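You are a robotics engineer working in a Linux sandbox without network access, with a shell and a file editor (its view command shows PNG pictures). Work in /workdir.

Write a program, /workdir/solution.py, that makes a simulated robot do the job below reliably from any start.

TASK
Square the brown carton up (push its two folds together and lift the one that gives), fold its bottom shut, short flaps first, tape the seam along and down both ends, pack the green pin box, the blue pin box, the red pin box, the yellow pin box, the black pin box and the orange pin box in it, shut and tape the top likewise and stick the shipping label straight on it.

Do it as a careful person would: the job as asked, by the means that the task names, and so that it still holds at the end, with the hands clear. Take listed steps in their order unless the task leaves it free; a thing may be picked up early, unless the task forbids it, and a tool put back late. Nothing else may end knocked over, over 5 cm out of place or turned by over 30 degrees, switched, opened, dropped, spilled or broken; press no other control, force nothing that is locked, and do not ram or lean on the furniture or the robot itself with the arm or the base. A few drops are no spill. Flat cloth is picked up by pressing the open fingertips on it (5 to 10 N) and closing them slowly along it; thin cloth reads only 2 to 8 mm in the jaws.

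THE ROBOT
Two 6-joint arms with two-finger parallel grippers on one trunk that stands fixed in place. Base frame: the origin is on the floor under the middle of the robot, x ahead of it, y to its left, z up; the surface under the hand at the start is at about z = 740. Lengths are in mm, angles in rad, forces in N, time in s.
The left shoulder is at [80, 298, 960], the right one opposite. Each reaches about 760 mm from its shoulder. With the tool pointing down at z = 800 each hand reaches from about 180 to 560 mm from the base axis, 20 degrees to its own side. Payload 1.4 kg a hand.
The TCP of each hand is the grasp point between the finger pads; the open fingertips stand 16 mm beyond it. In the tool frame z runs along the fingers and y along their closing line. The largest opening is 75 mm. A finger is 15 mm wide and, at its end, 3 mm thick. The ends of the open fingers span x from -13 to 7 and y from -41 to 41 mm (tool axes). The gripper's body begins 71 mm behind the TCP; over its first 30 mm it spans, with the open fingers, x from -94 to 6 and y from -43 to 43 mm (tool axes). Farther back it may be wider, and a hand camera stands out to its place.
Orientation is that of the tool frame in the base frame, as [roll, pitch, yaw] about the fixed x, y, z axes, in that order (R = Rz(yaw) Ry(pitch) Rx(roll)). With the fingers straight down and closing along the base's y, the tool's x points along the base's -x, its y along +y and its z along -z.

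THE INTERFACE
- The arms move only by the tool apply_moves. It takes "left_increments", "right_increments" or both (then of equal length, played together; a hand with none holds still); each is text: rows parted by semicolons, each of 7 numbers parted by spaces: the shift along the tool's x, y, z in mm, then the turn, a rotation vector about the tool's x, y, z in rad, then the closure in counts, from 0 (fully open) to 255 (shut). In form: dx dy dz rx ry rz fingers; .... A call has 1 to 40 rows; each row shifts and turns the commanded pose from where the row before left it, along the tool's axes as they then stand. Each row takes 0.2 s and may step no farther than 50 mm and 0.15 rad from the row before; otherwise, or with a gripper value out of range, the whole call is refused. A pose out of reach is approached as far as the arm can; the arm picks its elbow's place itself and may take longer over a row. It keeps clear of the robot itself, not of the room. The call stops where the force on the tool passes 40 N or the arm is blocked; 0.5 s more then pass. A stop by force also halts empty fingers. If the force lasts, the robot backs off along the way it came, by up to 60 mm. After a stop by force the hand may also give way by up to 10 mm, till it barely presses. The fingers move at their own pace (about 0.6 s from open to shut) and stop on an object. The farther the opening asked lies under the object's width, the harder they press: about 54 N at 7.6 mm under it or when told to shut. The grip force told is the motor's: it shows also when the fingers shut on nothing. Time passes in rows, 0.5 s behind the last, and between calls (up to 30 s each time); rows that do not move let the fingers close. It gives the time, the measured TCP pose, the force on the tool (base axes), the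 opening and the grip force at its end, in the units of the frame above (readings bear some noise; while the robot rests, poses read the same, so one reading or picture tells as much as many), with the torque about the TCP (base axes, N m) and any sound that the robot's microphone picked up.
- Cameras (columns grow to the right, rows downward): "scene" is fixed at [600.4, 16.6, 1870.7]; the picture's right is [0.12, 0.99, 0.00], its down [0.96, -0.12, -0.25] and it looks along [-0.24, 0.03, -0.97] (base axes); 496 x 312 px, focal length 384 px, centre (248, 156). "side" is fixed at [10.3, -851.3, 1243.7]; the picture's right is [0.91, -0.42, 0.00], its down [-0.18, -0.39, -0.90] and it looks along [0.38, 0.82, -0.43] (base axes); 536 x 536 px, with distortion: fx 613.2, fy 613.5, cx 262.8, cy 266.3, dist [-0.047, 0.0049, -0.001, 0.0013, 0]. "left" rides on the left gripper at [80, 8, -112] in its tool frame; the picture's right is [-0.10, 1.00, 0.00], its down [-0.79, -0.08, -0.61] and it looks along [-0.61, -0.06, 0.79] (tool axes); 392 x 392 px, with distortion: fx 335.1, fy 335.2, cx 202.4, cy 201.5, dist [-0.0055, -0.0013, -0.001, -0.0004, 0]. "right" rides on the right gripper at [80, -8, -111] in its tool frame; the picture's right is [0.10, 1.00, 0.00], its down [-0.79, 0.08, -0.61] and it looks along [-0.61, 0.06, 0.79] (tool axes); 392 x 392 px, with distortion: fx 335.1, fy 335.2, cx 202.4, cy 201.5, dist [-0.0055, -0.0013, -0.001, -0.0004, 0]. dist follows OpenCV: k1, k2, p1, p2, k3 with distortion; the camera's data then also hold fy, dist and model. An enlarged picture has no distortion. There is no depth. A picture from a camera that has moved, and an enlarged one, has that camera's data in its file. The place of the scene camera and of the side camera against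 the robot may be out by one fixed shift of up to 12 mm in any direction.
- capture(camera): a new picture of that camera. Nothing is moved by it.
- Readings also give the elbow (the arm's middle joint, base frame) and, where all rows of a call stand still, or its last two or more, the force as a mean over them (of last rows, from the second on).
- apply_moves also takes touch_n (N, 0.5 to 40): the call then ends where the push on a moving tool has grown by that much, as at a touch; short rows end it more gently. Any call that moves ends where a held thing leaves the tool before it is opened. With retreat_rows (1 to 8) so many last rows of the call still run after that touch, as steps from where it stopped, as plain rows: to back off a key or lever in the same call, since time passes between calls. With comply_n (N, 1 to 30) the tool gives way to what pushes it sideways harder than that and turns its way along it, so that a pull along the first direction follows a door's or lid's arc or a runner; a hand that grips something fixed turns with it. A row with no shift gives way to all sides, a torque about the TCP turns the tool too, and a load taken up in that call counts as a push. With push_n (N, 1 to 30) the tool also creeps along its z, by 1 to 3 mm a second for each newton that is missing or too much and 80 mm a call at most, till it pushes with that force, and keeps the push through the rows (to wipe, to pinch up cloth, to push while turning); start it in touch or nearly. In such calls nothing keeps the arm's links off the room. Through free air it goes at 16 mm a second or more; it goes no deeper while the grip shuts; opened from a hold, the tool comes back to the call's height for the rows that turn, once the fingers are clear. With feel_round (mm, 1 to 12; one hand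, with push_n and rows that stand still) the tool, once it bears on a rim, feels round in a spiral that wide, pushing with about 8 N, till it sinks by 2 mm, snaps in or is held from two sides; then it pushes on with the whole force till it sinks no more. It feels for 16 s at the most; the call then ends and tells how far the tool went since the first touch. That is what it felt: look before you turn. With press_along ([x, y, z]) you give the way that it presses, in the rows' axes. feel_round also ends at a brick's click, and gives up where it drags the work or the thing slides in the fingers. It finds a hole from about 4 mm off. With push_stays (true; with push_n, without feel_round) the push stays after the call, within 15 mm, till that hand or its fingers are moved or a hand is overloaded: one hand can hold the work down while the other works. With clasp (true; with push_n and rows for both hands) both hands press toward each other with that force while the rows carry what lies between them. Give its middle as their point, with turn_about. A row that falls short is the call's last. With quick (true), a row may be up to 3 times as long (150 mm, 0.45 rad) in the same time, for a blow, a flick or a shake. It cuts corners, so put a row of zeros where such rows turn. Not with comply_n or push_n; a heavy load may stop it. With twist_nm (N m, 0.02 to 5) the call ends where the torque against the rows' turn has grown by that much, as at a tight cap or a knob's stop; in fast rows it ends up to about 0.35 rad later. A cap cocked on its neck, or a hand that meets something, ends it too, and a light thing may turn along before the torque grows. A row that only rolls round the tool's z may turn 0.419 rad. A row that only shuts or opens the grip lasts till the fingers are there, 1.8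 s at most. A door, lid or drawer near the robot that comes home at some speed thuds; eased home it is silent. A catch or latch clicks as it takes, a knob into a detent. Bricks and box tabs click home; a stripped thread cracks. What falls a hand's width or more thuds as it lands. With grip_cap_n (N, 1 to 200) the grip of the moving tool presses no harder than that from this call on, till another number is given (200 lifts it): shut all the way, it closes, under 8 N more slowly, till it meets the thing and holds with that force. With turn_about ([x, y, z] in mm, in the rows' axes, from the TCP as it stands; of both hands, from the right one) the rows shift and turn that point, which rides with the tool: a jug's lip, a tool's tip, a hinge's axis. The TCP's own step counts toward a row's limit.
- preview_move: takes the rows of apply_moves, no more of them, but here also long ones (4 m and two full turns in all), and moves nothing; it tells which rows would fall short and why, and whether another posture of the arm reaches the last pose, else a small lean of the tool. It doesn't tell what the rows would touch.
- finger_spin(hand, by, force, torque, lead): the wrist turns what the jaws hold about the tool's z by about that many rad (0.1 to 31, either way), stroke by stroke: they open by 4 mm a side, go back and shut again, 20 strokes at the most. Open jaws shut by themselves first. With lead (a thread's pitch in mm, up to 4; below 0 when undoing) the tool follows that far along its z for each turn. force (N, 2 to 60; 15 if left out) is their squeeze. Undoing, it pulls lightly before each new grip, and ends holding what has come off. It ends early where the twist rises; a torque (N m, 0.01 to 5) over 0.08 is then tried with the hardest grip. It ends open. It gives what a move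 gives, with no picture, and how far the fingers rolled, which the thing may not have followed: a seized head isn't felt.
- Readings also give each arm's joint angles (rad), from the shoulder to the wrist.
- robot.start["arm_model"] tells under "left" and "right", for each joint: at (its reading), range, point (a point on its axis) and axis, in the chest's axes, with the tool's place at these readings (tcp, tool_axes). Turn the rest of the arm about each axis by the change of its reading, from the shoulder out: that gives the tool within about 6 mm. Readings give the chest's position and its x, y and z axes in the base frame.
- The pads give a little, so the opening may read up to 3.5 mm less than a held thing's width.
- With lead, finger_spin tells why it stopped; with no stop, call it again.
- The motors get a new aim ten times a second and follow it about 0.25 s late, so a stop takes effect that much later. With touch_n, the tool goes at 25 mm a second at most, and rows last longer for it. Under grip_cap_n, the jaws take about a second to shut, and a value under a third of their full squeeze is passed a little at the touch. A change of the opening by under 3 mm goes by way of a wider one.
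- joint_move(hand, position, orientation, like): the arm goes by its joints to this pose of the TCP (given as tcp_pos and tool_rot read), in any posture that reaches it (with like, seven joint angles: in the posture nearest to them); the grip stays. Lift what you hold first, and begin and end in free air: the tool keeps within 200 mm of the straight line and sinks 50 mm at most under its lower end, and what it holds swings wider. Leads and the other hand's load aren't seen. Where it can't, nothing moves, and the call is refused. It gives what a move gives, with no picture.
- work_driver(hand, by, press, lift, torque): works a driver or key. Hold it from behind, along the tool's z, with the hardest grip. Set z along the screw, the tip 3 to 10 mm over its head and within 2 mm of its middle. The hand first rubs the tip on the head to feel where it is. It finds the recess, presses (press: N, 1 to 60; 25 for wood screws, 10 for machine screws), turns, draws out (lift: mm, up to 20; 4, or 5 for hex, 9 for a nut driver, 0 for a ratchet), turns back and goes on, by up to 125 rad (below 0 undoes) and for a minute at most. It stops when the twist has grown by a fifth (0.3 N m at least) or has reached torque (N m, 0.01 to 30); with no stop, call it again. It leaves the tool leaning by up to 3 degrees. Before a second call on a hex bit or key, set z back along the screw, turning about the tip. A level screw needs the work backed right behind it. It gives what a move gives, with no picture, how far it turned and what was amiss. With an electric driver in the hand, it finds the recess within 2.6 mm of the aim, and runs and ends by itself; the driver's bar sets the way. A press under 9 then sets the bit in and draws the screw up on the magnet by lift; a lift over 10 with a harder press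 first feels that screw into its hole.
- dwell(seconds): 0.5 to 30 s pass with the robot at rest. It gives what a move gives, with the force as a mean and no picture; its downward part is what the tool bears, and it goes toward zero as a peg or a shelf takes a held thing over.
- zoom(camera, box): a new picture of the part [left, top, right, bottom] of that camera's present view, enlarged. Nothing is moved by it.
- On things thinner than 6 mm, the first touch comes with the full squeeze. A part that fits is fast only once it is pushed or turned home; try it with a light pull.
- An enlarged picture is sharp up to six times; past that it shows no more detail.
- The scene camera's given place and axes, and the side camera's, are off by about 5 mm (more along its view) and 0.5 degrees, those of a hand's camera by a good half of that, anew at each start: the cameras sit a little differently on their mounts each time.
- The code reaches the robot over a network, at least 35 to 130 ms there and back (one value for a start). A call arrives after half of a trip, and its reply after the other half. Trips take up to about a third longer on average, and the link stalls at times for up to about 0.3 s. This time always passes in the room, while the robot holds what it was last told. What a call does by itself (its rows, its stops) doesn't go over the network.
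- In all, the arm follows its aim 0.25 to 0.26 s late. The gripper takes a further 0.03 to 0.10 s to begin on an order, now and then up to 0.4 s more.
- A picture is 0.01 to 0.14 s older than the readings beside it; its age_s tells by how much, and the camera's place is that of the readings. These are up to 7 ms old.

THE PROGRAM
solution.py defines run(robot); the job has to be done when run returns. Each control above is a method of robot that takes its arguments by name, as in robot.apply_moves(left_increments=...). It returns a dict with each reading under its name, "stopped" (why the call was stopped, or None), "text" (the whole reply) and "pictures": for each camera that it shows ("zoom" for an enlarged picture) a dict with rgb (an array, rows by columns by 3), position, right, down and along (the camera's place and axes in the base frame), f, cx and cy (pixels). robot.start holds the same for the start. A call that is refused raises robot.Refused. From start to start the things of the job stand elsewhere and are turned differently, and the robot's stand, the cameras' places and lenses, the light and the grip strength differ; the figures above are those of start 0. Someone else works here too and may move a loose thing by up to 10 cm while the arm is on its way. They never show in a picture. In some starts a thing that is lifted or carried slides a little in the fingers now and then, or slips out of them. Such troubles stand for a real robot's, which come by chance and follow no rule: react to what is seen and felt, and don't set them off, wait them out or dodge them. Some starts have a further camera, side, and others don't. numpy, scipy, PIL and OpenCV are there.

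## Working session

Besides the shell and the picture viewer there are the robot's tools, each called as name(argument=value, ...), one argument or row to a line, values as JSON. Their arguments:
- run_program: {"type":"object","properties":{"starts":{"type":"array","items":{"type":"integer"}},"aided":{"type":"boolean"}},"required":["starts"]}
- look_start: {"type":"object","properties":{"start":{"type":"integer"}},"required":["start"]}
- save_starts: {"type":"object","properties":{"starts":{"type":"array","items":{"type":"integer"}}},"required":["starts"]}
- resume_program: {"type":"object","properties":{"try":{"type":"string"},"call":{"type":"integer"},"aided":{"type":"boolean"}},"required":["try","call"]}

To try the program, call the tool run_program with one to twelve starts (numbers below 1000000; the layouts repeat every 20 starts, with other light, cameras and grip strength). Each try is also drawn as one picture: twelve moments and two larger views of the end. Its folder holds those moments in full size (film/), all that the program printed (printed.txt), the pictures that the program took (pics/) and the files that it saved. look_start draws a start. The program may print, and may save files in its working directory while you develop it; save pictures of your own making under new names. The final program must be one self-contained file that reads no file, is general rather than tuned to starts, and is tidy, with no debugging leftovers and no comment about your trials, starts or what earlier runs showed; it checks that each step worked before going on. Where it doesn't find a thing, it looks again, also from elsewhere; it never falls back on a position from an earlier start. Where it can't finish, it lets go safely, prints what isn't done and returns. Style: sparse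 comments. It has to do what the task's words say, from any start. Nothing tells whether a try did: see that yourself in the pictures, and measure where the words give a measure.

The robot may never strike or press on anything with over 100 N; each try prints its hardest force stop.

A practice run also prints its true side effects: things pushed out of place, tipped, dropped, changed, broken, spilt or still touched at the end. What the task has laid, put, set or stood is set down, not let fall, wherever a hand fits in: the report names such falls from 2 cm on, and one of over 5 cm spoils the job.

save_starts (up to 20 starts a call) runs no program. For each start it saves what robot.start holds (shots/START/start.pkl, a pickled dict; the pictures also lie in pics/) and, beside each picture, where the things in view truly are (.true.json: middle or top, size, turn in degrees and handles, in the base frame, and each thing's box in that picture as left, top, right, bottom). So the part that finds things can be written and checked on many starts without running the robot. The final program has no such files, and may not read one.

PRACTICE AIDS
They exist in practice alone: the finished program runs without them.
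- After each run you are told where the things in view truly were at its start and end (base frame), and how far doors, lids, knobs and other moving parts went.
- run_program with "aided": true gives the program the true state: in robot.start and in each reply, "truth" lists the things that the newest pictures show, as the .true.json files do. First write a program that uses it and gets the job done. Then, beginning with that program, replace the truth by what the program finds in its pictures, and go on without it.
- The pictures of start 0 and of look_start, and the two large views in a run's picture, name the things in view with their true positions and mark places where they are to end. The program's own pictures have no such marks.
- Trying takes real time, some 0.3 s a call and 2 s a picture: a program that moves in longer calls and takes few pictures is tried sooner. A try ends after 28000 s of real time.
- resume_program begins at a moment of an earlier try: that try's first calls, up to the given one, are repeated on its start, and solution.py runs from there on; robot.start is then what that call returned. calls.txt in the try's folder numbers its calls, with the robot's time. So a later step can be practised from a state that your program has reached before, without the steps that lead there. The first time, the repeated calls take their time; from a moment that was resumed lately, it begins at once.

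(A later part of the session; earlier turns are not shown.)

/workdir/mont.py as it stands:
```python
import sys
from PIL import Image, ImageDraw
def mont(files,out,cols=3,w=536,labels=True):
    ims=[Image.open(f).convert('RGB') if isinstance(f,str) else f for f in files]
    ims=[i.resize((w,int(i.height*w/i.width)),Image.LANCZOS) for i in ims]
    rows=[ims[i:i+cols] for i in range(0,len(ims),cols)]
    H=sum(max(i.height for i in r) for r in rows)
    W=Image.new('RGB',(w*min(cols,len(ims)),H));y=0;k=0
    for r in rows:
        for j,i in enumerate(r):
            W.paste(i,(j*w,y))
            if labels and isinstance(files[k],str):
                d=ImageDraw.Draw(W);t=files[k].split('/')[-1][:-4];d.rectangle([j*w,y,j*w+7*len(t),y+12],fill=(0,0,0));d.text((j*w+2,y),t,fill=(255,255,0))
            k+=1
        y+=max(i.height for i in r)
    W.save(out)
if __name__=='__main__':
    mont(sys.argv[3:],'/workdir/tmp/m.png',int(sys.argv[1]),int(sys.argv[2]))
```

View /workdir/tmp/m.png

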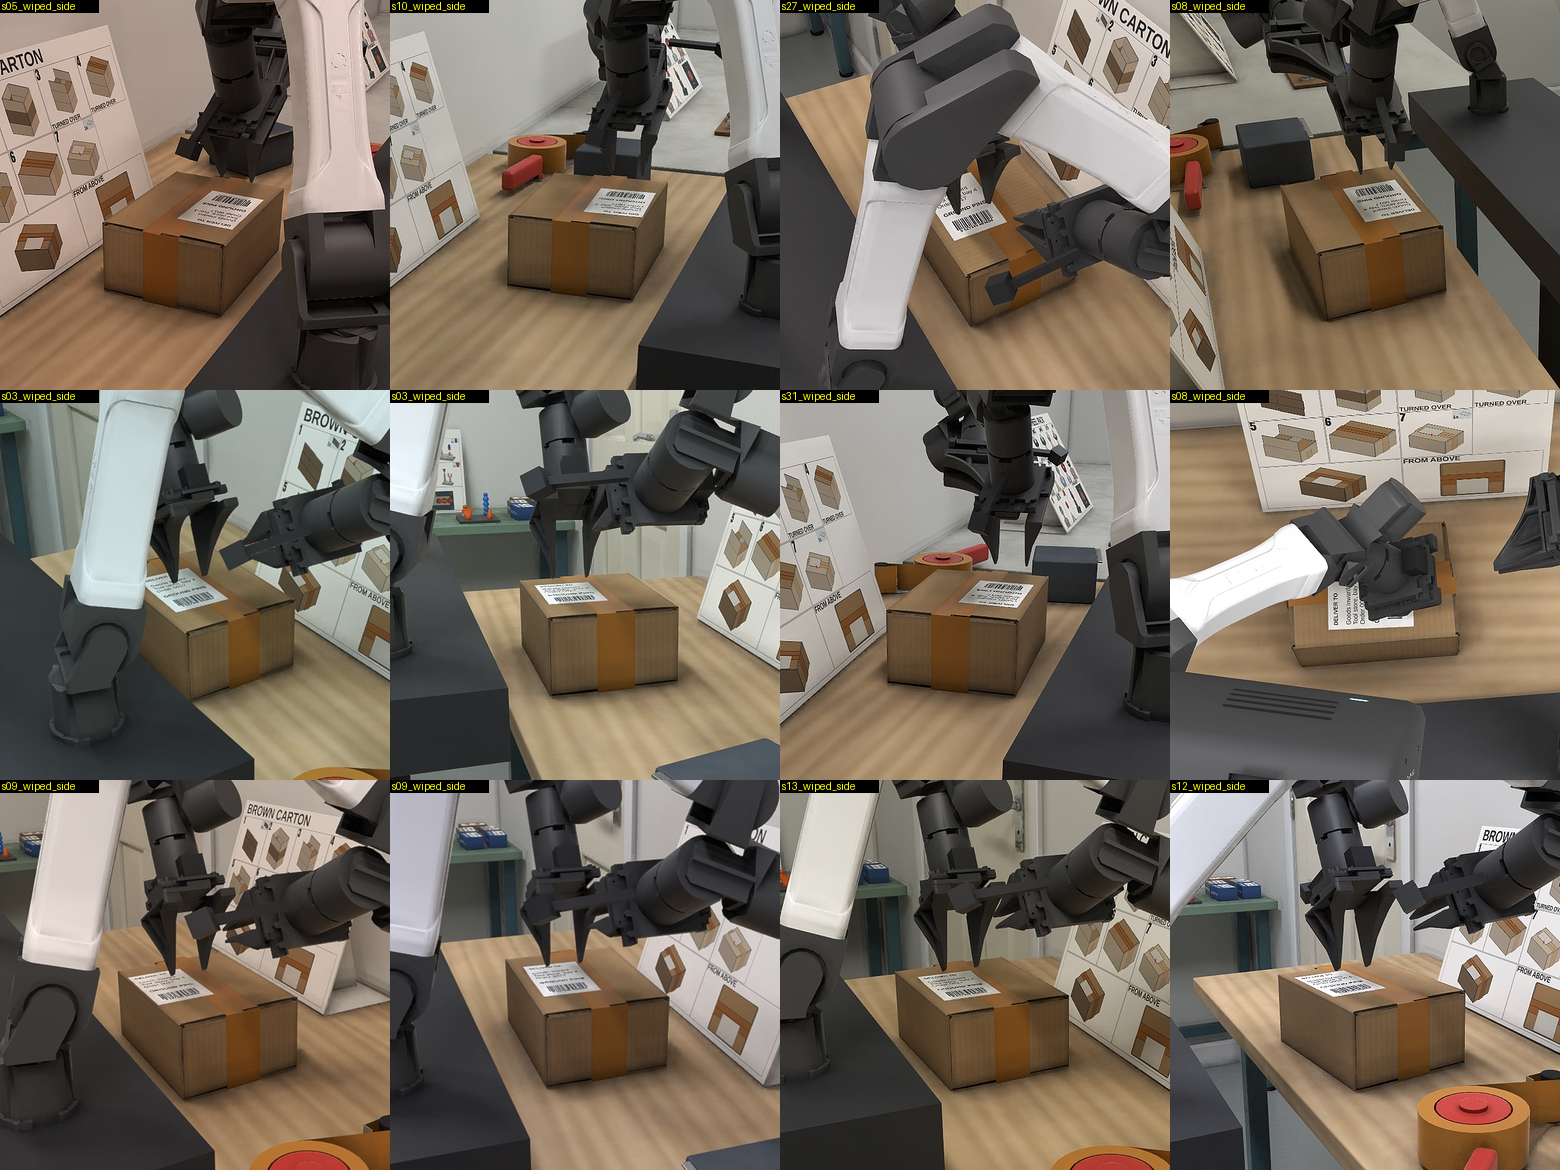

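```bash
cd /workdir && for s in 124 129; do sed -n '/CHECKPOINT fold_bottom/,/ shut \[/p' runs/067_start$s/log.txt | grep -E "clasp|near90|locate" | cut -c1-130; sed -n '/CHECKPOINT pack/,/ shut \[/p' runs/067_start$s/log.txt | grep -E "lag|near90|locate|failed" | cut -c1-170;done; grep -B4 -A2 "SOUND 432" runs/067_start124/log.txt | cut -c1-150;  grep -B4 -A2 "SOUND 348" runs/067_start125/log.txt | cut -c1-150; grep -B5 -A3 "STOP 846" runs/067_start129/log.txt | cut -c1-150; grep -h started runs/067*/log.txt | awk '{printf $4" "}'
```

```text
231s #140 locate 0 (0.40) 0.00 <326,-37,740|0.1> from <326,-36,740|0.2> C[243, -46, 869] yaw-88 tilt90 gun[180, -560, 769] yaw-6 t
231s #140 clasp (81.50,0,50) 0.90 
255s #153 locate 0 (0.46) 0.00 <333,-154,740|23.6> from <337,-160,740|26.0> C[260, -197, 869] yaw-65 tilt90 gun[180, -560, 769] ya
268s #159 clasp (40,0.70,90) 0.71 
292s #172 near90 [49.1 38.2 181.2] [-55.4 -77.7 129.6] C[287, -184, 869] yaw-63 tilt91 backW=92 lbf=95 leftW=88 rightW=88
306s #182 locate 0 (0.39) 0.00 <339,-134,740|27.8> from <333,-154,740|23.6> C[270, -180, 869] yaw-62 tilt90 bbf=53 gun[180, -560, 
306s #182 clasp (60,35,0) 1.00 
306s #182 clasp (60,35,0) 1.00 
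306s #182 clasp (60,35,0) 1.00 
306s #182 clasp (60,35,0) 1.00 
318s #186 clasped [-0.2 110.6 4.0] [3.0 -115.9 -0.7] 
330s #195 locate 0 (0.38) 0.00 <341,-155,740|25.0> from <337,-160,740|26.0> C[270, -198, 869] yaw-64 tilt90 bbf=53 gun[180, -560, 
336s #196 clasp (40,0.70,90) 0.76 
360s #209 near90 [50.0 49.2 180.7] [-57.3 -74.8 132.2] C[299, -194, 869] yaw-60 tilt91 backW=92 fbf=6 lbf=95 leftW=88 rightW=88
374s #219 locate 0 (0.38) 0.00 <345,-143,740|29.1> from <341,-155,740|25.0> C[277, -191, 869] yaw-60 tilt90 bbf=53 gun[180, -560, 
381s #220 clasp (47,0.35,-45) 0.79 
403s #231 near90 [40.2 51.1 182.0] [-20.6 -59.5 183.3] C[294, -184, 868] yaw-59 tilt91 backW=92 lbf=95 leftW=88 rightW=88
1060s #658 locate 0 (0.30) 0.00 <335,-43,740|37.4> from <335,-42,740|37.8> C[395, -8, 790] yaw-53 tilt90 btf=7 gun[177, -565, 769] yaw-6 tilt0
1082s #671 locate 0 (0.37) 0.00 <359,-150,740|28.2> from <337,-160,740|26.0> C[424, -123, 790] yaw-62 tilt90 backW=92 btf=7 gun[177, -565, 769] yaw-6 tilt0 rightW=88
1104s #684 locate 0 (0.38) 0.00 <360,-149,740|28.2> from <337,-160,740|26.0> C[425, -123, 790] yaw-63 tilt90 backW=92 btf=7 gun[177, -565, 769] yaw-6 tilt0 rightW=88
1122s #694 locate 0 (0.38) 0.00 <356,-151,740|27.4> from <337,-160,740|26.0> C[423, -126, 790] yaw-63 tilt90 backW=92 btf=7 gun[177, -565, 769] yaw-6 tilt0 rightW=88
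1132s #698 lag 28 52.92 
1132s #700 failed the short flaps do not fold in C[433, -137, 790] yaw-69 tilt90 btf=7 leftW=88 rightW=88 box[358, -240, 762]t0 box[412, -214, 762]t0 box[385, -131, 761]t
1145s #708 locate 0 (0.26) 0.00 <355,-171,740|17.3> from <356,-151,740|27.4> C[428, -157, 790] yaw-73 tilt90 backW=92 btf=7 gun[177, -565, 769] yaw-6 tilt0 rightW=88
1145s #709 locate 0 (0.26,0.16) 0.00 <355,-171,740|17.3> from <356,-151,740|27.4> C[428, -157, 790] yaw-73 tilt90 backW=92 btf=7 gun[177, -565, 769] yaw-6 tilt0 rightW=88
1168s #722 locate 0 (0.32) 0.00 <355,-154,740|29.2> from <337,-160,740|26.0> C[420, -127, 790] yaw-61 tilt90 backW=92 btf=7 gun[177, -565, 769] yaw-6 tilt0 rightW=88
1189s #734 locate 0 (0.31) 0.00 <355,-154,740|27.3> from <337,-160,740|26.0> C[421, -129, 790] yaw-63 tilt90 backW=92 btf=7 gun[177, -565, 769] yaw-6 tilt0 rightW=88
1211s #747 locate 0 (0.29) 0.00 <357,-155,740|26.0> from <337,-160,740|26.0> C[423, -128, 790] yaw-64 tilt90 backW=92 btf=7 gun[177, -565, 769] yaw-6 tilt0 rightW=88
1249s #771 lag 28 6.50 
1251s #772 lag 55 1.69 
1253s #773 lag 90 -3.96 
1286s #794 near90 [21.6 77.0 103.8] [-34.7 -12.7 101.5] C[428, -139, 790] yaw-64 tilt90 backW=92 leftW=88
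265s #156 locate 0 (0.36) 0.00 <328,-40,740|0.7> from <328,-40,740|0.6> C[241, -44, 869] yaw-89 tilt90 gun[494, -435, 769] yaw74 t
265s #156 clasp (81.50,0,50) 0.90 
288s #168 locate 0 (0.34) 0.00 <336,-152,740|25.3> from <339,-158,740|26.6> C[258, -190, 869] yaw-64 tilt90 gun[494, -435, 769] ya
302s #175 clasp (40,0.70,90) 0.76 
325s #188 near90 [54.0 41.3 177.4] [-56.1 -77.6 128.5] C[290, -184, 869] yaw-58 tilt91 backW=92 lbf=95 leftW=88 rbf=95
338s #198 locate 0 (0.33) 0.00 <334,-134,740|30.9> from <336,-152,740|25.3> C[262, -178, 869] yaw-59 tilt90 bbf=53 gun[494, -435, 
338s #198 clasp (60,35,0) 1.00 
338s #198 clasp (60,35,0) 1.00 
338s #198 clasp (60,35,0) 1.00 
338s #198 clasp (60,35,0) 1.00 
351s #203 clasped [1.3 113.5 0.2] [1.5 -113.0 -2.7] 
363s #212 locate 0 (0.38) 0.00 <339,-152,740|26.7> from <339,-158,740|26.6> C[265, -192, 869] yaw-63 tilt90 bbf=53 gun[494, -435, 
370s #213 clasp (40,0.70,90) 0.76 
394s #226 near90 [46.0 46.0 177.6] [-55.4 -76.2 126.3] C[299, -186, 869] yaw-58 tilt91 backW=92 fbf=3 ftf=-4 lbf=94 leftW=88 rbf=9
406s #236 locate 0 (0.33) 0.00 <338,-136,740|26.1> from <339,-152,740|26.7> C[265, -174, 869] yaw-63 tilt90 bbf=53 gun[494, -435, 
406s #236 clasp (60,35,0) 1.00 
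406s #236 clasp (60,35,0) 1.00 
406s #236 clasp (60,35,0) 1.00 
406s #236 clasp (60,35,0) 1.00 
418s #240 clasped [3.9 112.2 0.9] [2.7 -114.1 -3.2] 
430s #249 locate 0 (0.34) 0.00 <341,-153,740|26.6> from <339,-158,740|26.6> C[268, -191, 869] yaw-63 tilt90 bbf=53 gun[494, -435, 
437s #250 clasp (40,0.70,90) 0.76 
461s #263 near90 [43.0 47.2 177.1] [-56.4 -79.0 126.0] C[300, -189, 869] yaw-58 tilt91 backW=92 lbf=94 leftW=88 rbf=94
473s #273 locate 0 (0.32) 0.00 <347,-136,740|30.9> from <341,-153,740|26.6> C[277, -181, 869] yaw-59 tilt90 bbf=53 gun[494, -435, 
473s #273 clasp (60,35,0) 1.00 
473s #273 clasp (60,35,0) 1.00 
473s #273 clasp (60,35,0) 1.00 
473s #273 clasp (60,35,0) 1.00 
486s #278 clasped [3.2 113.1 2.9] [-0.7 -112.8 -4.1] 
499s #287 locate 0 (0.35) 0.00 <342,-152,740|26.3> from <339,-158,740|26.6> C[267, -191, 869] yaw-64 tilt90 bbf=53 gun[494, -435, 
505s #288 clasp (40,0.70,90) 0.76 
529s #301 near90 [43.8 46.8 176.6] [-56.7 -77.7 128.3] C[300, -188, 869] yaw-58 tilt91 backW=92 lbf=94 leftW=88 rbf=94
541s #311 locate 0 (0.31) 0.00 <339,-136,740|27.4> from <342,-152,740|26.3> C[266, -175, 869] yaw-62 tilt90 bbf=53 gun[494, -435, 
541s #311 clasp (60,35,0) 1.00 
541s #311 clasp (60,35,0) 1.00 
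541s #311 clasp (60,35,0) 1.00 
541s #311 clasp (60,35,0) 1.00 
555s #317 clasped [0.1 110.3 2.5] [3.8 -115.8 2.4] 
567s #326 locate 0 (0.34) 0.00 <343,-154,740|27.5> from <339,-158,740|26.6> C[270, -194, 869] yaw-63 tilt90 bbf=53 gun[494, -435, 
573s #327 clasp (47,0.70,90) 0.79 
595s #338 near90 [37.0 49.0 177.4] [-24.3 -59.6 183.1] C[285, -188, 869] yaw-61 tilt91 backW=92 lbf=94 leftW=88 rbf=94
1091s #667 locate 0 (0.31) 0.00 <342,-42,740|42.0> from <342,-42,740|41.5> C[400, 5, 790] yaw-50 tilt90 btf=5 gun[493, -434, 769] yaw74 tilt0
1113s #680 locate 0 (0.32) 0.00 <348,-154,740|29.3> from <339,-158,740|26.6> C[420, -116, 790] yaw-61 tilt90 backW=92 btf=5 gun[493, -434, 769] yaw74 tilt0 rightW=88
1124s #686 lag 28 61.95 
1124s #688 failed the short flaps do not fold in C[424, -121, 790] yaw-63 tilt90 btf=5 leftW=88 rightW=88 box[412, -204, 762]t0 box[355, -234, 762]t0 box[369, -121, 762]t
1137s #696 locate 0 (0.29) 0.00 <347,-164,740|23.4> from <348,-154,740|29.3> C[423, -134, 790] yaw-67 tilt90 backW=92 btf=5 gun[493, -434, 769] yaw74 tilt0 rightW=88
1160s #709 locate 0 (0.28) 0.00 <345,-158,740|28.4> from <339,-158,740|26.6> C[418, -122, 790] yaw-62 tilt90 backW=92 btf=5 gun[493, -434, 769] yaw74 tilt0 rightW=88
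1160s #710 locate 0 (0.28,0.21) 0.00 <345,-158,740|28.4> from <339,-158,740|26.6> C[418, -122, 790] yaw-62 tilt90 backW=92 btf=5 gun[493, -434, 769] yaw74 tilt0 rightW=88
1198s #734 lag 28 7.11 
1200s #735 lag 55 2.53 
1202s #736 lag 90 -4.47 
1234s #757 near90 [22.5 83.3 99.6] [-31.3 -12.9 103.8] C[416, -130, 790] yaw-61 tilt90 backW=92 leftW=88
717s #421 locate 0 (0.29) 0.00 <338,-46,740|38.0> from <337,-46,740|37.6> C[396, -10, 790] yaw-54 tilt90 btf=7 gun[177, -565, 769] yaw-6 tilt0
723s #426 boxseen 0.69 <-0,0,0|0.1> 
729s #431 gripped green 43.50 C[396, -10, 790] yaw-54 tilt90 gun[177, -565, 769] yaw-6 tilt0 leftW=88
   STOP 432 stopped in row 11 (left hand): the held thing left the tool; the comma [0.1, -0.5, 0.5] [0.0, 0.6, -0.3]
   SOUND 432 ['heard: thud']
732s #434 failed stopped in row 11 (left hand): the held thing left the tool; the commanded pose is now the C[396, -10, 790] yaw-54 tilt90 btf=7 gun[1
746s #446 boxseen 0.68 <0,-1,0|-0.2> 
580s #340 locate 0 (0.55) 0.00 <339,-46,740|38.3> from <335,-47,740|38.4> C[407, -3, 790] yaw-52 tilt90
584s #343 boxseen 0.63 <-0,-3,0|0.3> 
589s #347 gripped blue 43.80 C[407, -3, 790] yaw-52 tilt90 leftW=88
   STOP 348 stopped in row 17 (left hand): the held thing left the tool; the comma [0.8, -0.9, 0.7] [0.4, 0.5, -0.4]
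   SOUND 348 ['heard: thud']
594s #350 failed stopped in row 17 (left hand): the held thing left the tool; the commanded pose is now the C[407, -3, 790] yaw-52 tilt90 backW=92 lef
608s #362 boxseen 0.68 <3,0,0|-0.0> 
1362s #841 clasp (60,15,0) 0.94 
1362s #841 clasp (60,30,0) 0.98 
1362s #841 clasp (60,15,0) 1.00 
1362s #841 clasp (60,15,0) 0.95 
1372s #845 clasped [1.5 112.3 3.3] [-4.5 -114.3 -3.5] 
   STOP 846 stopped in row 3 (left hand): the arm was blocked (hand on something o [0.5, 0.2, 0.3] [0.8, -0.1, -0.4]
1374s #848 failed stopped in row 3 (left hand): the arm was blocked (hand on something outside); the command C[418, -110, 790] yaw-65 tilt90 backW=92 
1388s #857 locate 0 (0.37) 0.00 <340,-140,740|24.7> from <344,-167,740|28.8> C[417, -110, 790] yaw-66 tilt90 backW=92 gun[493, -433, 769] yaw74 tilt0 
1388s #857 clasp (60,20,0) 0.95 
0.01 0.00 0.00 0.02 0.00 0.00 0.00 0.04 0.00 0.00 0.00 0.00 0.00 0.00 0.00 0.00 0.00 0.00 0.00 0.00 0.00 0.00 0.00 0.00 
```

```bash
cd /workdir && for d in runs/06[02357]_*; do awk -v d=${d#runs/} '/locate/{c=$7;if(c!~/</)c=$8} /clasp \([0-9]+,[01]\.[0-9]+,-?[0-9]+\)/{o=$4" "$5} /far90/{f=$4} /near90/{ if($6+0>150) print o, d,c,f,$4,$7,$9}' $d/log.txt; done | sort | awk '{k=$1; n[k]++; if (n[k]<=4) print}'; python3 mont.py 3 500 $(ls runs/067_start129/s*failed_side* | head -1) $(ls runs/067_start129/s*failed.png | head -1) $(ls runs/067_start129/s*failed_side* | tail -2) $(ls runs/067_start124/s*failed* | tail -2)
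```

```text
(40,0.70,90) 0.71 067_start124 <333,-154,740|23.6> [24.1 [49.1 [-55.4 129.6]
(40,0.70,90) 0.76 067_start122 <342,-148,740|26.4> [26.3 [26.5 [-27.5 180.3]
(40,0.70,90) 0.76 067_start124 <341,-155,740|25.0> [29.9 [50.0 [-57.3 132.2]
(40,0.70,90) 0.76 067_start129 <336,-152,740|25.3> [31.3 [54.0 [-56.1 128.5]
(47,0.35,-45) 0.79 067_start124 <345,-143,740|29.1> [29.6 [40.2 [-20.6 183.3]
(47,0.70,90) 0.69 062_start44 <329,-149,740|27.2> [30.3 [29.4 [-24.2 180.6]
(47,0.70,90) 0.71 063_start89 <335,-150,740|27.8> [23.5 [15.7 [-56.2 121.5]
(47,0.70,90) 0.74 065_start84 <333,-156,740|26.7> [27.9 [28.4 [-24.7 182.2]
(47,0.70,90) 0.76 067_start126 <350,-141,740|27.4> [29.9 [29.2 [-25.5 181.1]
(55,0.35,0) 0.93 062_start53 <382,-108,740|39.0> [24.8 [21.5 [-24.6 181.7]
(55,0.35,0) 0.93 062_start53 <384,-102,740|38.1> [25.7 [24.2 [-24.9 181.4]
(55,0.35,0) 0.93 062_start53 <385,-104,740|37.8> [25.4 [23.4 [-24.3 181.5]
(55,0.35,0) 0.93 062_start53 <386,-105,740|36.8> [27.4 [26.7 [-23.5 181.7]
(55,0.70,-45) 0.91 065_start84 <337,-156,740|33.0> [16.9 [13.1 [-21.8 183.6]
(55,0.70,45) 0.91 062_start53 <377,-105,740|37.5> [27.3 [26.2 [-26.1 178.3]
(55,0.70,45) 0.91 062_start56 <373,-107,740|38.6> [26.4 [25.4 [-25.1 176.4]
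(55,0.70,45) 0.91 062_start59 <372,-107,740|37.0> [28.4 [26.0 [-23.7 180.3]
(55,0.70,45) 0.91 062_start60 <379,-106,740|37.2> [26.3 [24.4 [-26.1 177.5]
```

View /workdir/tmp/m.png

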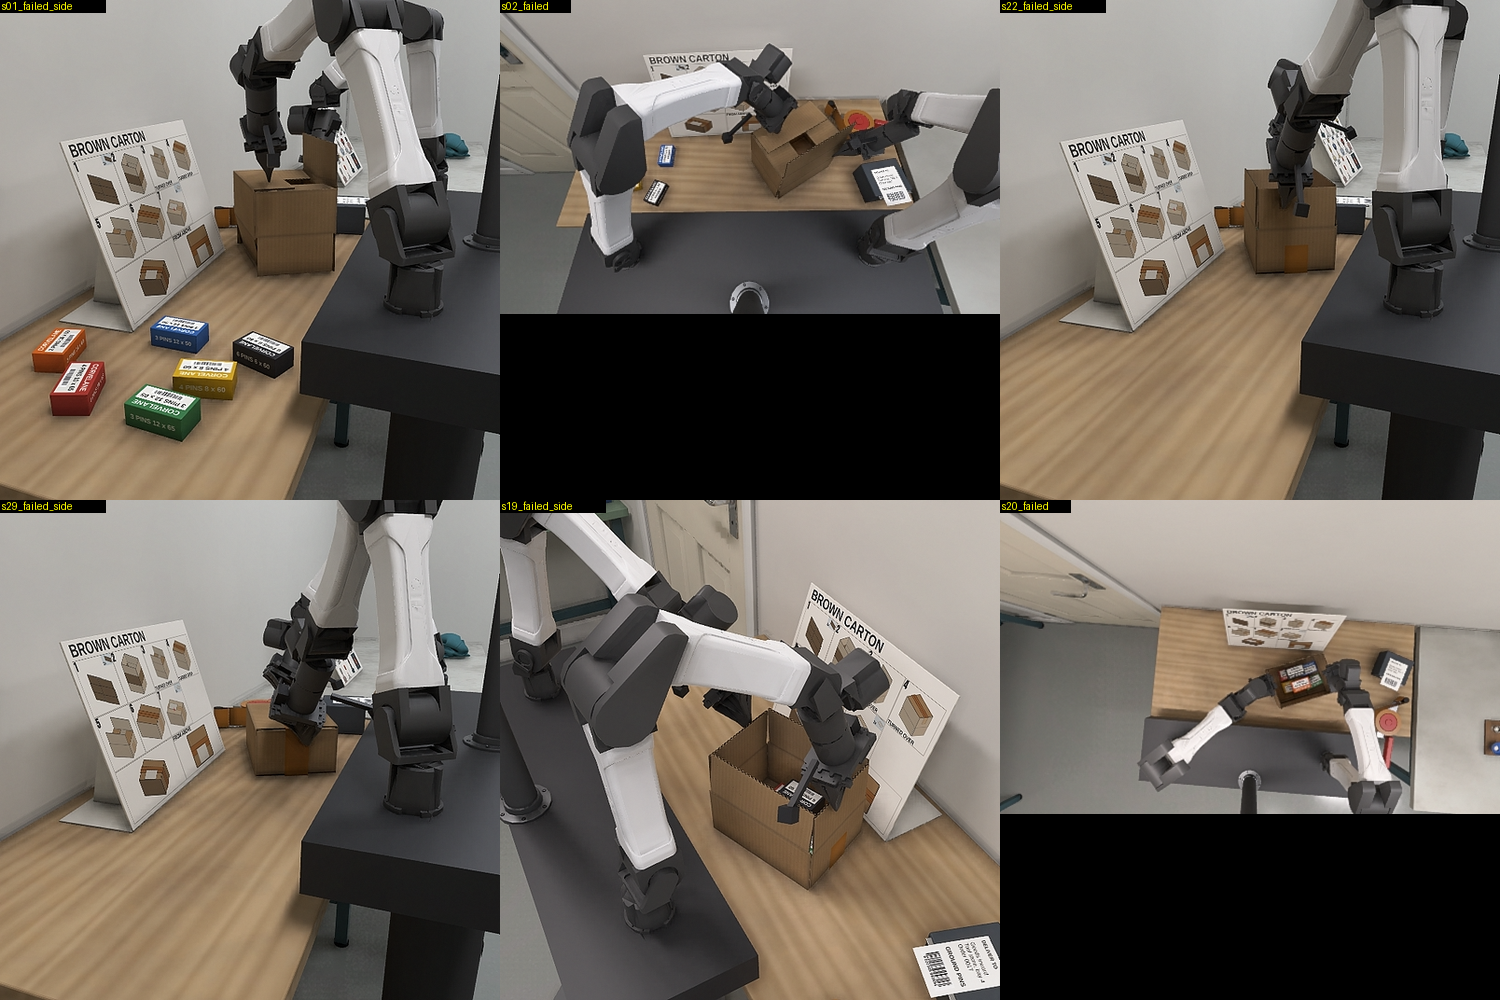

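```bash
cd /workdir && ls src && wc -l src/* && grep -n "def " src/g_carton.py src/f_gun.py | head -120
```

```text
a_kin.py
b_motion.py
c_vision.py
d_find.py
e_sight.py
f_gun.py
g_carton.py
h_tape.py
i_pack.py
j_label.py
z_run.py
   185 src/a_kin.py
   374 src/b_motion.py
   193 src/c_vision.py
   300 src/d_find.py
   135 src/e_sight.py
   218 src/f_gun.py
   697 src/g_carton.py
   166 src/h_tape.py
   258 src/i_pack.py
   131 src/j_label.py
    22 src/z_run.py
  2679 total
src/g_carton.py:7:def top_edges(z):
src/g_carton.py:11:def rim_edges(z):
src/g_carton.py:15:def tube_edges(angle):
src/g_carton.py:22:def ajar_edges(hinge):
src/g_carton.py:30:def creased_edges(angles):
src/g_carton.py:49:    def set_carton(self, C, edges):
src/g_carton.py:53:    def locate(self, *shapes, busy=None, least=0.22):
src/g_carton.py:75:    def look_for_flat(self, reach):
src/g_carton.py:81:    def slide_flat(self):
src/g_carton.py:89:            def pressing(option, F, z=9.0):
src/g_carton.py:108:    def square(self):
src/g_carton.py:113:        def step(attempt):
src/g_carton.py:125:    def to_left_fold(self):
src/g_carton.py:133:    def at_left_fold(self, v, z, tilt=38):
src/g_carton.py:136:    def open_flat(self, tilt, force):
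src/g_carton.py:141:        def left(y, z):
src/g_carton.py:144:        def right(y, z):
src/g_carton.py:147:        def arc(angle):
src/g_carton.py:151:        def squeeze(f, angle=0.0):
src/g_carton.py:195:    def gave_way(self, span):
src/g_carton.py:198:    def break_in(self):
src/g_carton.py:203:        def arc(angle, tilt, up=0.0, out=0.0):
src/g_carton.py:233:    def carry(self, path, rigid):
src/g_carton.py:239:        def hand(arm, option, M, out=0.0, up=0.0):
src/g_carton.py:244:        def choose(arm, ends, frames, near):
src/g_carton.py:245:            def worth(option, floor):
src/g_carton.py:262:        def hands(k, *away):
src/g_carton.py:265:        def press(k, f):
src/g_carton.py:291:    def clasping(self, M):
src/g_carton.py:295:    def slide_to(self, goal, height, ahead=-15):
src/g_carton.py:299:    def turn_over(self, held_at, clear, rests_at, from_leaflet):
src/g_carton.py:309:    def draw_to(self, goal, shape, slack=1):
src/g_carton.py:311:        def step(attempt):
src/g_carton.py:322:    def draw(self, goal, rim):
src/g_carton.py:326:        def pinching(option, C, up=0.0):
src/g_carton.py:330:        def worth(option, floor):
src/g_carton.py:350:    def tip_up(self):
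src/g_carton.py:354:        def tilted(angle, up=22.0):
src/g_carton.py:359:        def pinching(option, F, bend):
src/g_carton.py:364:        def way_in(option):
src/g_carton.py:368:        def way_up(option):
src/g_carton.py:372:        def worth(option, floor):
src/g_carton.py:402:    def true_up(self):
src/g_carton.py:407:        def pinching(arm, option, k, up=0.0):
src/g_carton.py:412:        def choose(arm, u):
src/g_carton.py:413:            def worth(option, floor):
src/g_carton.py:420:        def hands(k, up=0.0):
src/g_carton.py:439:    def stand_inverted(self):
src/g_carton.py:440:        def step(attempt):
src/g_carton.py:447:    def stand_upright(self):
src/g_carton.py:449:        def to_middle(_):
src/g_carton.py:453:        def first_turn(attempt):
src/g_carton.py:458:        def second_turn(attempt):
src/g_carton.py:469:    def fold_bottom_shorts(self):
src/g_carton.py:470:        def step(attempt):
src/g_carton.py:482:    def crease_shorts(self):
src/g_carton.py:487:        def hand(arm, pitch, y, z):
src/g_carton.py:495:        def hands(*places):
src/g_carton.py:519:    def on_far_flap(self, hinge, angle, lean, opening, radius, out, v, along=None):
src/g_carton.py:525:    def near_flap_hand(self, hinge, v, backing):
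src/g_carton.py:530:        def hand(option, angle, radius, out=0.0, back=100):
src/g_carton.py:536:        def worth(option, floor):
src/g_carton.py:550:    def fold_far_flap(self, hinge, v, along):
src/g_carton.py:565:    def splay(self, hinge):
src/g_carton.py:569:        def pinching(side, option, angle, up=0.0):
src/g_carton.py:588:    def shut_bottom(self):
src/g_carton.py:592:    def shut_top(self):
src/g_carton.py:596:        def on_short(arm, angle, radius, out=0.0, y=None):
src/g_carton.py:603:        def arcs(*angles, out=0.0):
src/g_carton.py:636:    def shut_longs(self, hinge, v, pinched):
src/g_carton.py:643:        def far(angle, lean, opening, radius=60, out=0.0):
src/g_carton.py:691:    def check_shut(self, hinge):
src/g_carton.py:696:    def lies_at(self, arm, height, tolerance=8.0):
src/f_gun.py:6:def gun_grasp(tilt, way, back=0.0):
src/f_gun.py:15:def outline(frame, x0, x1, y0, y1, z=15.0):
src/f_gun.py:25:    def inside_table(self, points):
src/f_gun.py:29:    def from_boxes(self, balls):
src/f_gun.py:32:    def squaring_spot(self, slack=0.0):
src/f_gun.py:36:        def worth(F, _):
src/f_gun.py:49:    def plan_spots(self):
src/f_gun.py:63:    def parking_spot(self, flat):
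src/f_gun.py:69:        def worth(G, floor):
src/f_gun.py:87:    def handy_spot(self, G, shifts):
src/f_gun.py:91:        def worth(place, floor):
src/f_gun.py:99:    def grasp_for(self, places, grasps, floor=-math.inf):
src/f_gun.py:106:    def gun_taken(self):
src/f_gun.py:109:    def look_for_gun(self):
src/f_gun.py:114:    def grip_gun(self, grasps, bound_for=()):
src/f_gun.py:139:    def slide_gun(self):
src/f_gun.py:149:    def take_gun(self, grasps, bound_for=()):
src/f_gun.py:163:    def lay_gun(self, G):
src/f_gun.py:172:    def let_go_gun(self, G, H):
src/f_gun.py:178:    def put_gun_down(self):
src/f_gun.py:188:    def withdraw(self, *arms):
src/f_gun.py:196:    def move_gun(self, G):
src/f_gun.py:197:        def step(_):
src/f_gun.py:207:    def ready_gun(self):
src/f_gun.py:215:    def park_gun(self):
```

```bash
cd /workdir && sed -n '/def plan_spots/,/def turning_spot/p' src/f_gun.py | head -80; sed -n '/def near_flap_hand/,/def shut_longs/p' src/g_carton.py
```

```text
    def plan_spots(self):
        """Where the carton is shut and taped (the gun must clear the mast), turned over, and packed."""
        foot = self.leaflet[0, 3]
        x = np.clip(380, foot - 230, foot - 134)
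        y, yaw = (np.interp(x, [337, 355, 380, 420], a) for a in ([-160, -145, -110, -80], [26, 30.5, 37, 46]))
        self.work_spot = level(x, y, TABLE, rad(yaw))
        self.taping_grasp = gun_grasp(np.interp(x, [337, 380], [8, 20]), 1)
        self.standing_spot = level(np.clip(335, foot - 243, foot - 150), -40, TABLE)
        x = np.clip(330, foot - 220, foot - 150)
        self.middle_spot = level(x, -40, TABLE)
        self.turning_spot = level(np.clip(355, foot - 220, foot - 127), -40, TABLE)
        across = math.sqrt(438 ** 2 - (x - 60) ** 2)
        self.packing_spot = level(x, 300 - across, TABLE, math.atan2(x - 60, across))

    def parking_spot(self, flat):
        """A place for the gun, out of the way and turned so that the hand can take it either way round."""
        things = self.things(("table", "gun")) + flat_blocks(flat)
        fold = [block(flat, -40, 70, -300, -270, 0, 200)]
        carton = [block(self.work_spot, -83, 83, -113, 113, 0, 200)]

        def worth(G, floor):
            balls = placed(G, GUN_PLAN)
            values = [(outside(balls, things) - 4) / 25, outside(balls, fold) / 25, outside(balls, carton) / 130,
                      (self.inside_table(at(G, [GUN_MIDDLE])) - 10) / 60]
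            bonus = 0.1 * np.minimum(values, 1.5).sum()
            if min(1, *values) + bonus > floor:
                values.append(outside(self.R.balls(self.R.ik(G @ self.taping_grasp)), carton) / 80)
            for grasps, turns, weight in (([self.taping_grasp], [0], 1.3), (PLAIN_GRASPS, [0], 1.3),
                                          ([self.taping_grasp], [-0.12, 0.12], 1.8)):
                if min(1, *values) + bonus > floor:
                    places = [G @ pose(rz(turn), GUN_MIDDLE) @ pose(None, -GUN_MIDDLE) for turn in turns]
                    values.append(weight * self.grasp_for(places, grasps, (floor - bonus) / weight)[1])
            return min(1, *values) + bonus

        options = [level(*self.on_table(x, y), TABLE + 29, rad(yaw)) @ pose(None, -GUN_MIDDLE)
                   for x in range(-320, 70, 20) for y in range(-520, -190, 20) for yaw in range(-135, 136, 10)]
        return best_of([G for G in options if self.R.margin(G @ self.taping_grasp) > 0.05], worth)[0]

    def handy_spot(self, G, shifts):
        """The place, these shifts from G, where the hand has most room over the gun's handle."""
        things = self.things(("table", "gun"))

        def worth(place, floor):
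            cost = gap_between(G, place)[0] / 200
            room = (outside(placed(place, GUN_PLAN), things) + 2) / 15
            return min(0.8, room, self.grasp_for([place], PLAIN_GRASPS, floor + cost)[1]) - cost

        self.R.fingers = counts(50)
        return best_of([G @ pose(None, [a, b, 0]) for a in shifts for b in (0, -12, 12)], worth)[0]

    def grasp_for(self, places, grasps, floor=-math.inf):
        return best_of(grasps, lambda H, best: self.ease(self.R, [shifted(G @ H, h * Z) for G in places for h in (0, 80)],
                                                         ("arm", "gun", "table"), max(best, floor)))


class Gun(Layout):
    @property
    def gun_taken(self):
        return self.gun is not None and "gun" not in self.blocks

    def look_for_gun(self):
        middle = at(self.gun, [-140, 45, 0])
        self.park(self.R)
        self.set_gun(self.seek("tape gun", find_gun, middle, (230, 230), [self.scene_view(middle, 280)]))

    def grip_gun(self, grasps, bound_for=()):
        R = self.R
        looked_twice = False
        for _ in range(4):
            R.fingers = counts(50)
            H, ease = self.grasp_for([self.gun, *bound_for], grasps)
            need(ease > 0 or H is not self.taping_grasp, "the hand has no room over the tape gun")
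            T, middle = self.gun @ H, at(self.gun, [-140, 45, 0])
            self.travel({R: shifted(T, 80 * Z)})
            self.move({R: shifted(T, 50 * Z)})
            self.settle(R)
            view, before = self.scene_view(middle, 280), self.gun
            self.note("above", ease, gun_stays(view, before), view)
            if gun_stays(view, before) or looked_twice:
                break
    def near_flap_hand(self, hinge, v, backing):
        """Gives poses of the right hand on the near long flap, leaning so that it clears that flap and the robot."""
        R = self.R
        places = [(0, -8, 20, 45), (0, -15, 0, 45), (0, 20, 10, 70)] if backing else [(0, 66, 24, 95), (0, 66, 0, 95)]

        def hand(option, angle, radius, out=0.0, back=100):
            lean, along, roll = option
            place = vec(-80, v - back, hinge) + ry(rad(angle)) @ vec(-6 - out, 0, radius)
            way = vec(math.tan(rad(lean - angle / 9)), along, -1)
            return self.carton @ tip(place, way, -X) @ pose(rz(rad(roll)))

        def worth(option, floor):
            cost = abs(np.subtract(option, (55, 0.7, 0))) @ [0.004, 0.2, 0.002]
            poses = [hand(option, *p) for p in places + [(0, 66, 10, 95), (45, 63), (90, 60)]]
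            ease = self.ease(R, poses, ("arm", "carton"), floor + cost)
            if ease > floor + cost:
                flap = [block(self.carton, -83, -80, -110, 110, hinge, hinge + 80)]
                balls = R.balls(R.ik(poses[1]))
                ease = min(ease, 0.5 + outside(balls[15:22], flap) / 10, between(balls, self.L.balls()) / 30)
            return ease - cost

        option, ease = best_of(itertools.product((55, 47, 40, 33), (0.7, 0.35, 1.1, 1.6), (0, -45, 45, -90, 90)), worth)
        self.note("clasp", option, ease)
        return lambda *place: hand(option, *place)

    def fold_far_flap(self, hinge, v, along):
        """Bends the far long flap in a pinch, which pushes the carton nowhere."""
        L = self.L
        L.fingers = counts(40)
        self.travel({L: self.on_far_flap(hinge, 0, 0, 3, 105, 0, v, along)})
        self.settle(L)
        self.move({L: self.on_far_flap(hinge, 0, 0, 3, 60, 0, v, along)}, step=15)
        self.grip(L, 0)
        self.note("pinch", L.gap)
        need(self.holds(L, 3, 2), "the fingers missed the far flap")
        L.push(-5 * Z)
        self.move({L: [self.on_far_flap(hinge, a, a, 3, 60, 0, v, along) for a in (10, 20, 30, 40, 58)]}, turn=0.09, rest=2)
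        self.bent = True
        self.note("far55")

    def splay(self, hinge):
        """Bends both long flaps a little outward: one that leans in bars the short flaps' way."""
        L = self.L

        def pinching(side, option, angle, up=0.0):
            flap = self.carton @ pose(ry(side * rad(angle)), [81.5 * side, option[0], hinge])
            return flap @ tip([0, 0, 58 + up], rx(-rad(option[1])) @ -Z, Y)

        for side in (-1, 1):
            L.fingers = counts(44)
            option, ease = best_of(itertools.product((0, 40, 70), (35, 20, 50)), lambda o, floor: self.ease(
                L, [pinching(side, o, *place) for place in ((-4, 42), (-4,), (14,))], ("arm", "carton"), floor))
            self.note("clasp", option, ease)
            self.travel({L: pinching(side, option, -4, 42)})
            self.settle(L)
            self.move({L: pinching(side, option, -4)}, step=15)
            self.grip(L, 0)
            self.move({L: pinching(side, option, 14)}, turn=0.06, rest=2)
            self.move({L: pinching(side, option, 3)}, turn=0.06)
            self.grip(L, 44)
            self.move({L: pinching(side, option, 0, 60)})
            self.note("splayed")

    def shut_bottom(self):
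        self.fold_far_flap(HINGE_INVERTED, 40, 0.7)
        self.shut_longs(HINGE_INVERTED, 40, True)

    def shut_top(self):
        """The right fingers hold both short flaps down until the far long flap lies over them."""
        L, R, C = self.L, self.R, self.carton

        def on_short(arm, angle, radius, out=0.0, y=None):
            place = vec(-32 * arm.side, -110 * arm.side, HINGE_UPRIGHT - 4) + rx(-arm.side * rad(angle)) @ vec(
                0, -arm.side * (6 + out), radius)
            if arm is L:
                return C @ tip(place, vec(0, -1.2, -1), Y)
            return C @ tip([place[0], place[1] if y is None else y, place[2] - 3 * (angle >= 90)], vec(0.42, 0, -1), -X)

        def arcs(*angles, out=0.0):
            return {L: [on_short(L, a * 1.1, 58 - a / 12, out) for a in angles], R: [on_short(R, a, 68, out) for a in angles]}

        if self.barred:
            self.splay(HINGE_UPRIGHT)
        L.fingers = R.fingers = 255
        self.travel({arm: p[0] for arm, p in arcs(0, out=28).items()})
        self.settle(L, R)
        self.move(arcs(0, out=4), step=12)
        for a, b in ((0, 28), (28, 55), (55, 90)):
            for arm in (L, R):
                arm.push(C[:3, :3] @ rx(-arm.side * rad(b - 15)) @ (3 * arm.side * Y))
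            self.move(arcs(*np.linspace(a, b, 3)), step=8)
            lag = (L.where(C) - R.where(C) - at(inv(C) @ L.aim, TIP) + at(inv(C) @ R.aim, TIP))[1]
            self.note("lag", b, lag)
            self.barred = lag > 32
            need(not self.barred, "the short flaps do not fold in")
        self.note("shorts", L.where(C), R.where(C))
        for opening in (25, 50, 75):
            R.fingers = counts(opening)
            R.push(-3 * Z)
            self.move({R: on_short(R, 90, 68, 0, -42 + 0.56 * opening)}, step=7)
        self.settle(R, tolerance=3, tries=1)
        self.note("across", L.where(C), R.where(C))
        R.push(-6 * Z)
        L.push()
        self.move({L: [on_short(L, 90, 50, 12), shifted(on_short(L, 90, 30, 60), 30 * C[:3, 1])], R: R.aim})
        self.note("held", R.where(C))
        self.fold_far_flap(HINGE_UPRIGHT, 85, 1.1)
        R.push()
        self.move({R: [shifted(R.aim, C[:3, :3] @ vec(*d)) for d in ((-10, 0, 22), (-22, -50, 70), (-40, -90, 100))]})
        self.shut_longs(HINGE_UPRIGHT, 85, True)

    def shut_longs(self, hinge, v, pinched):
```

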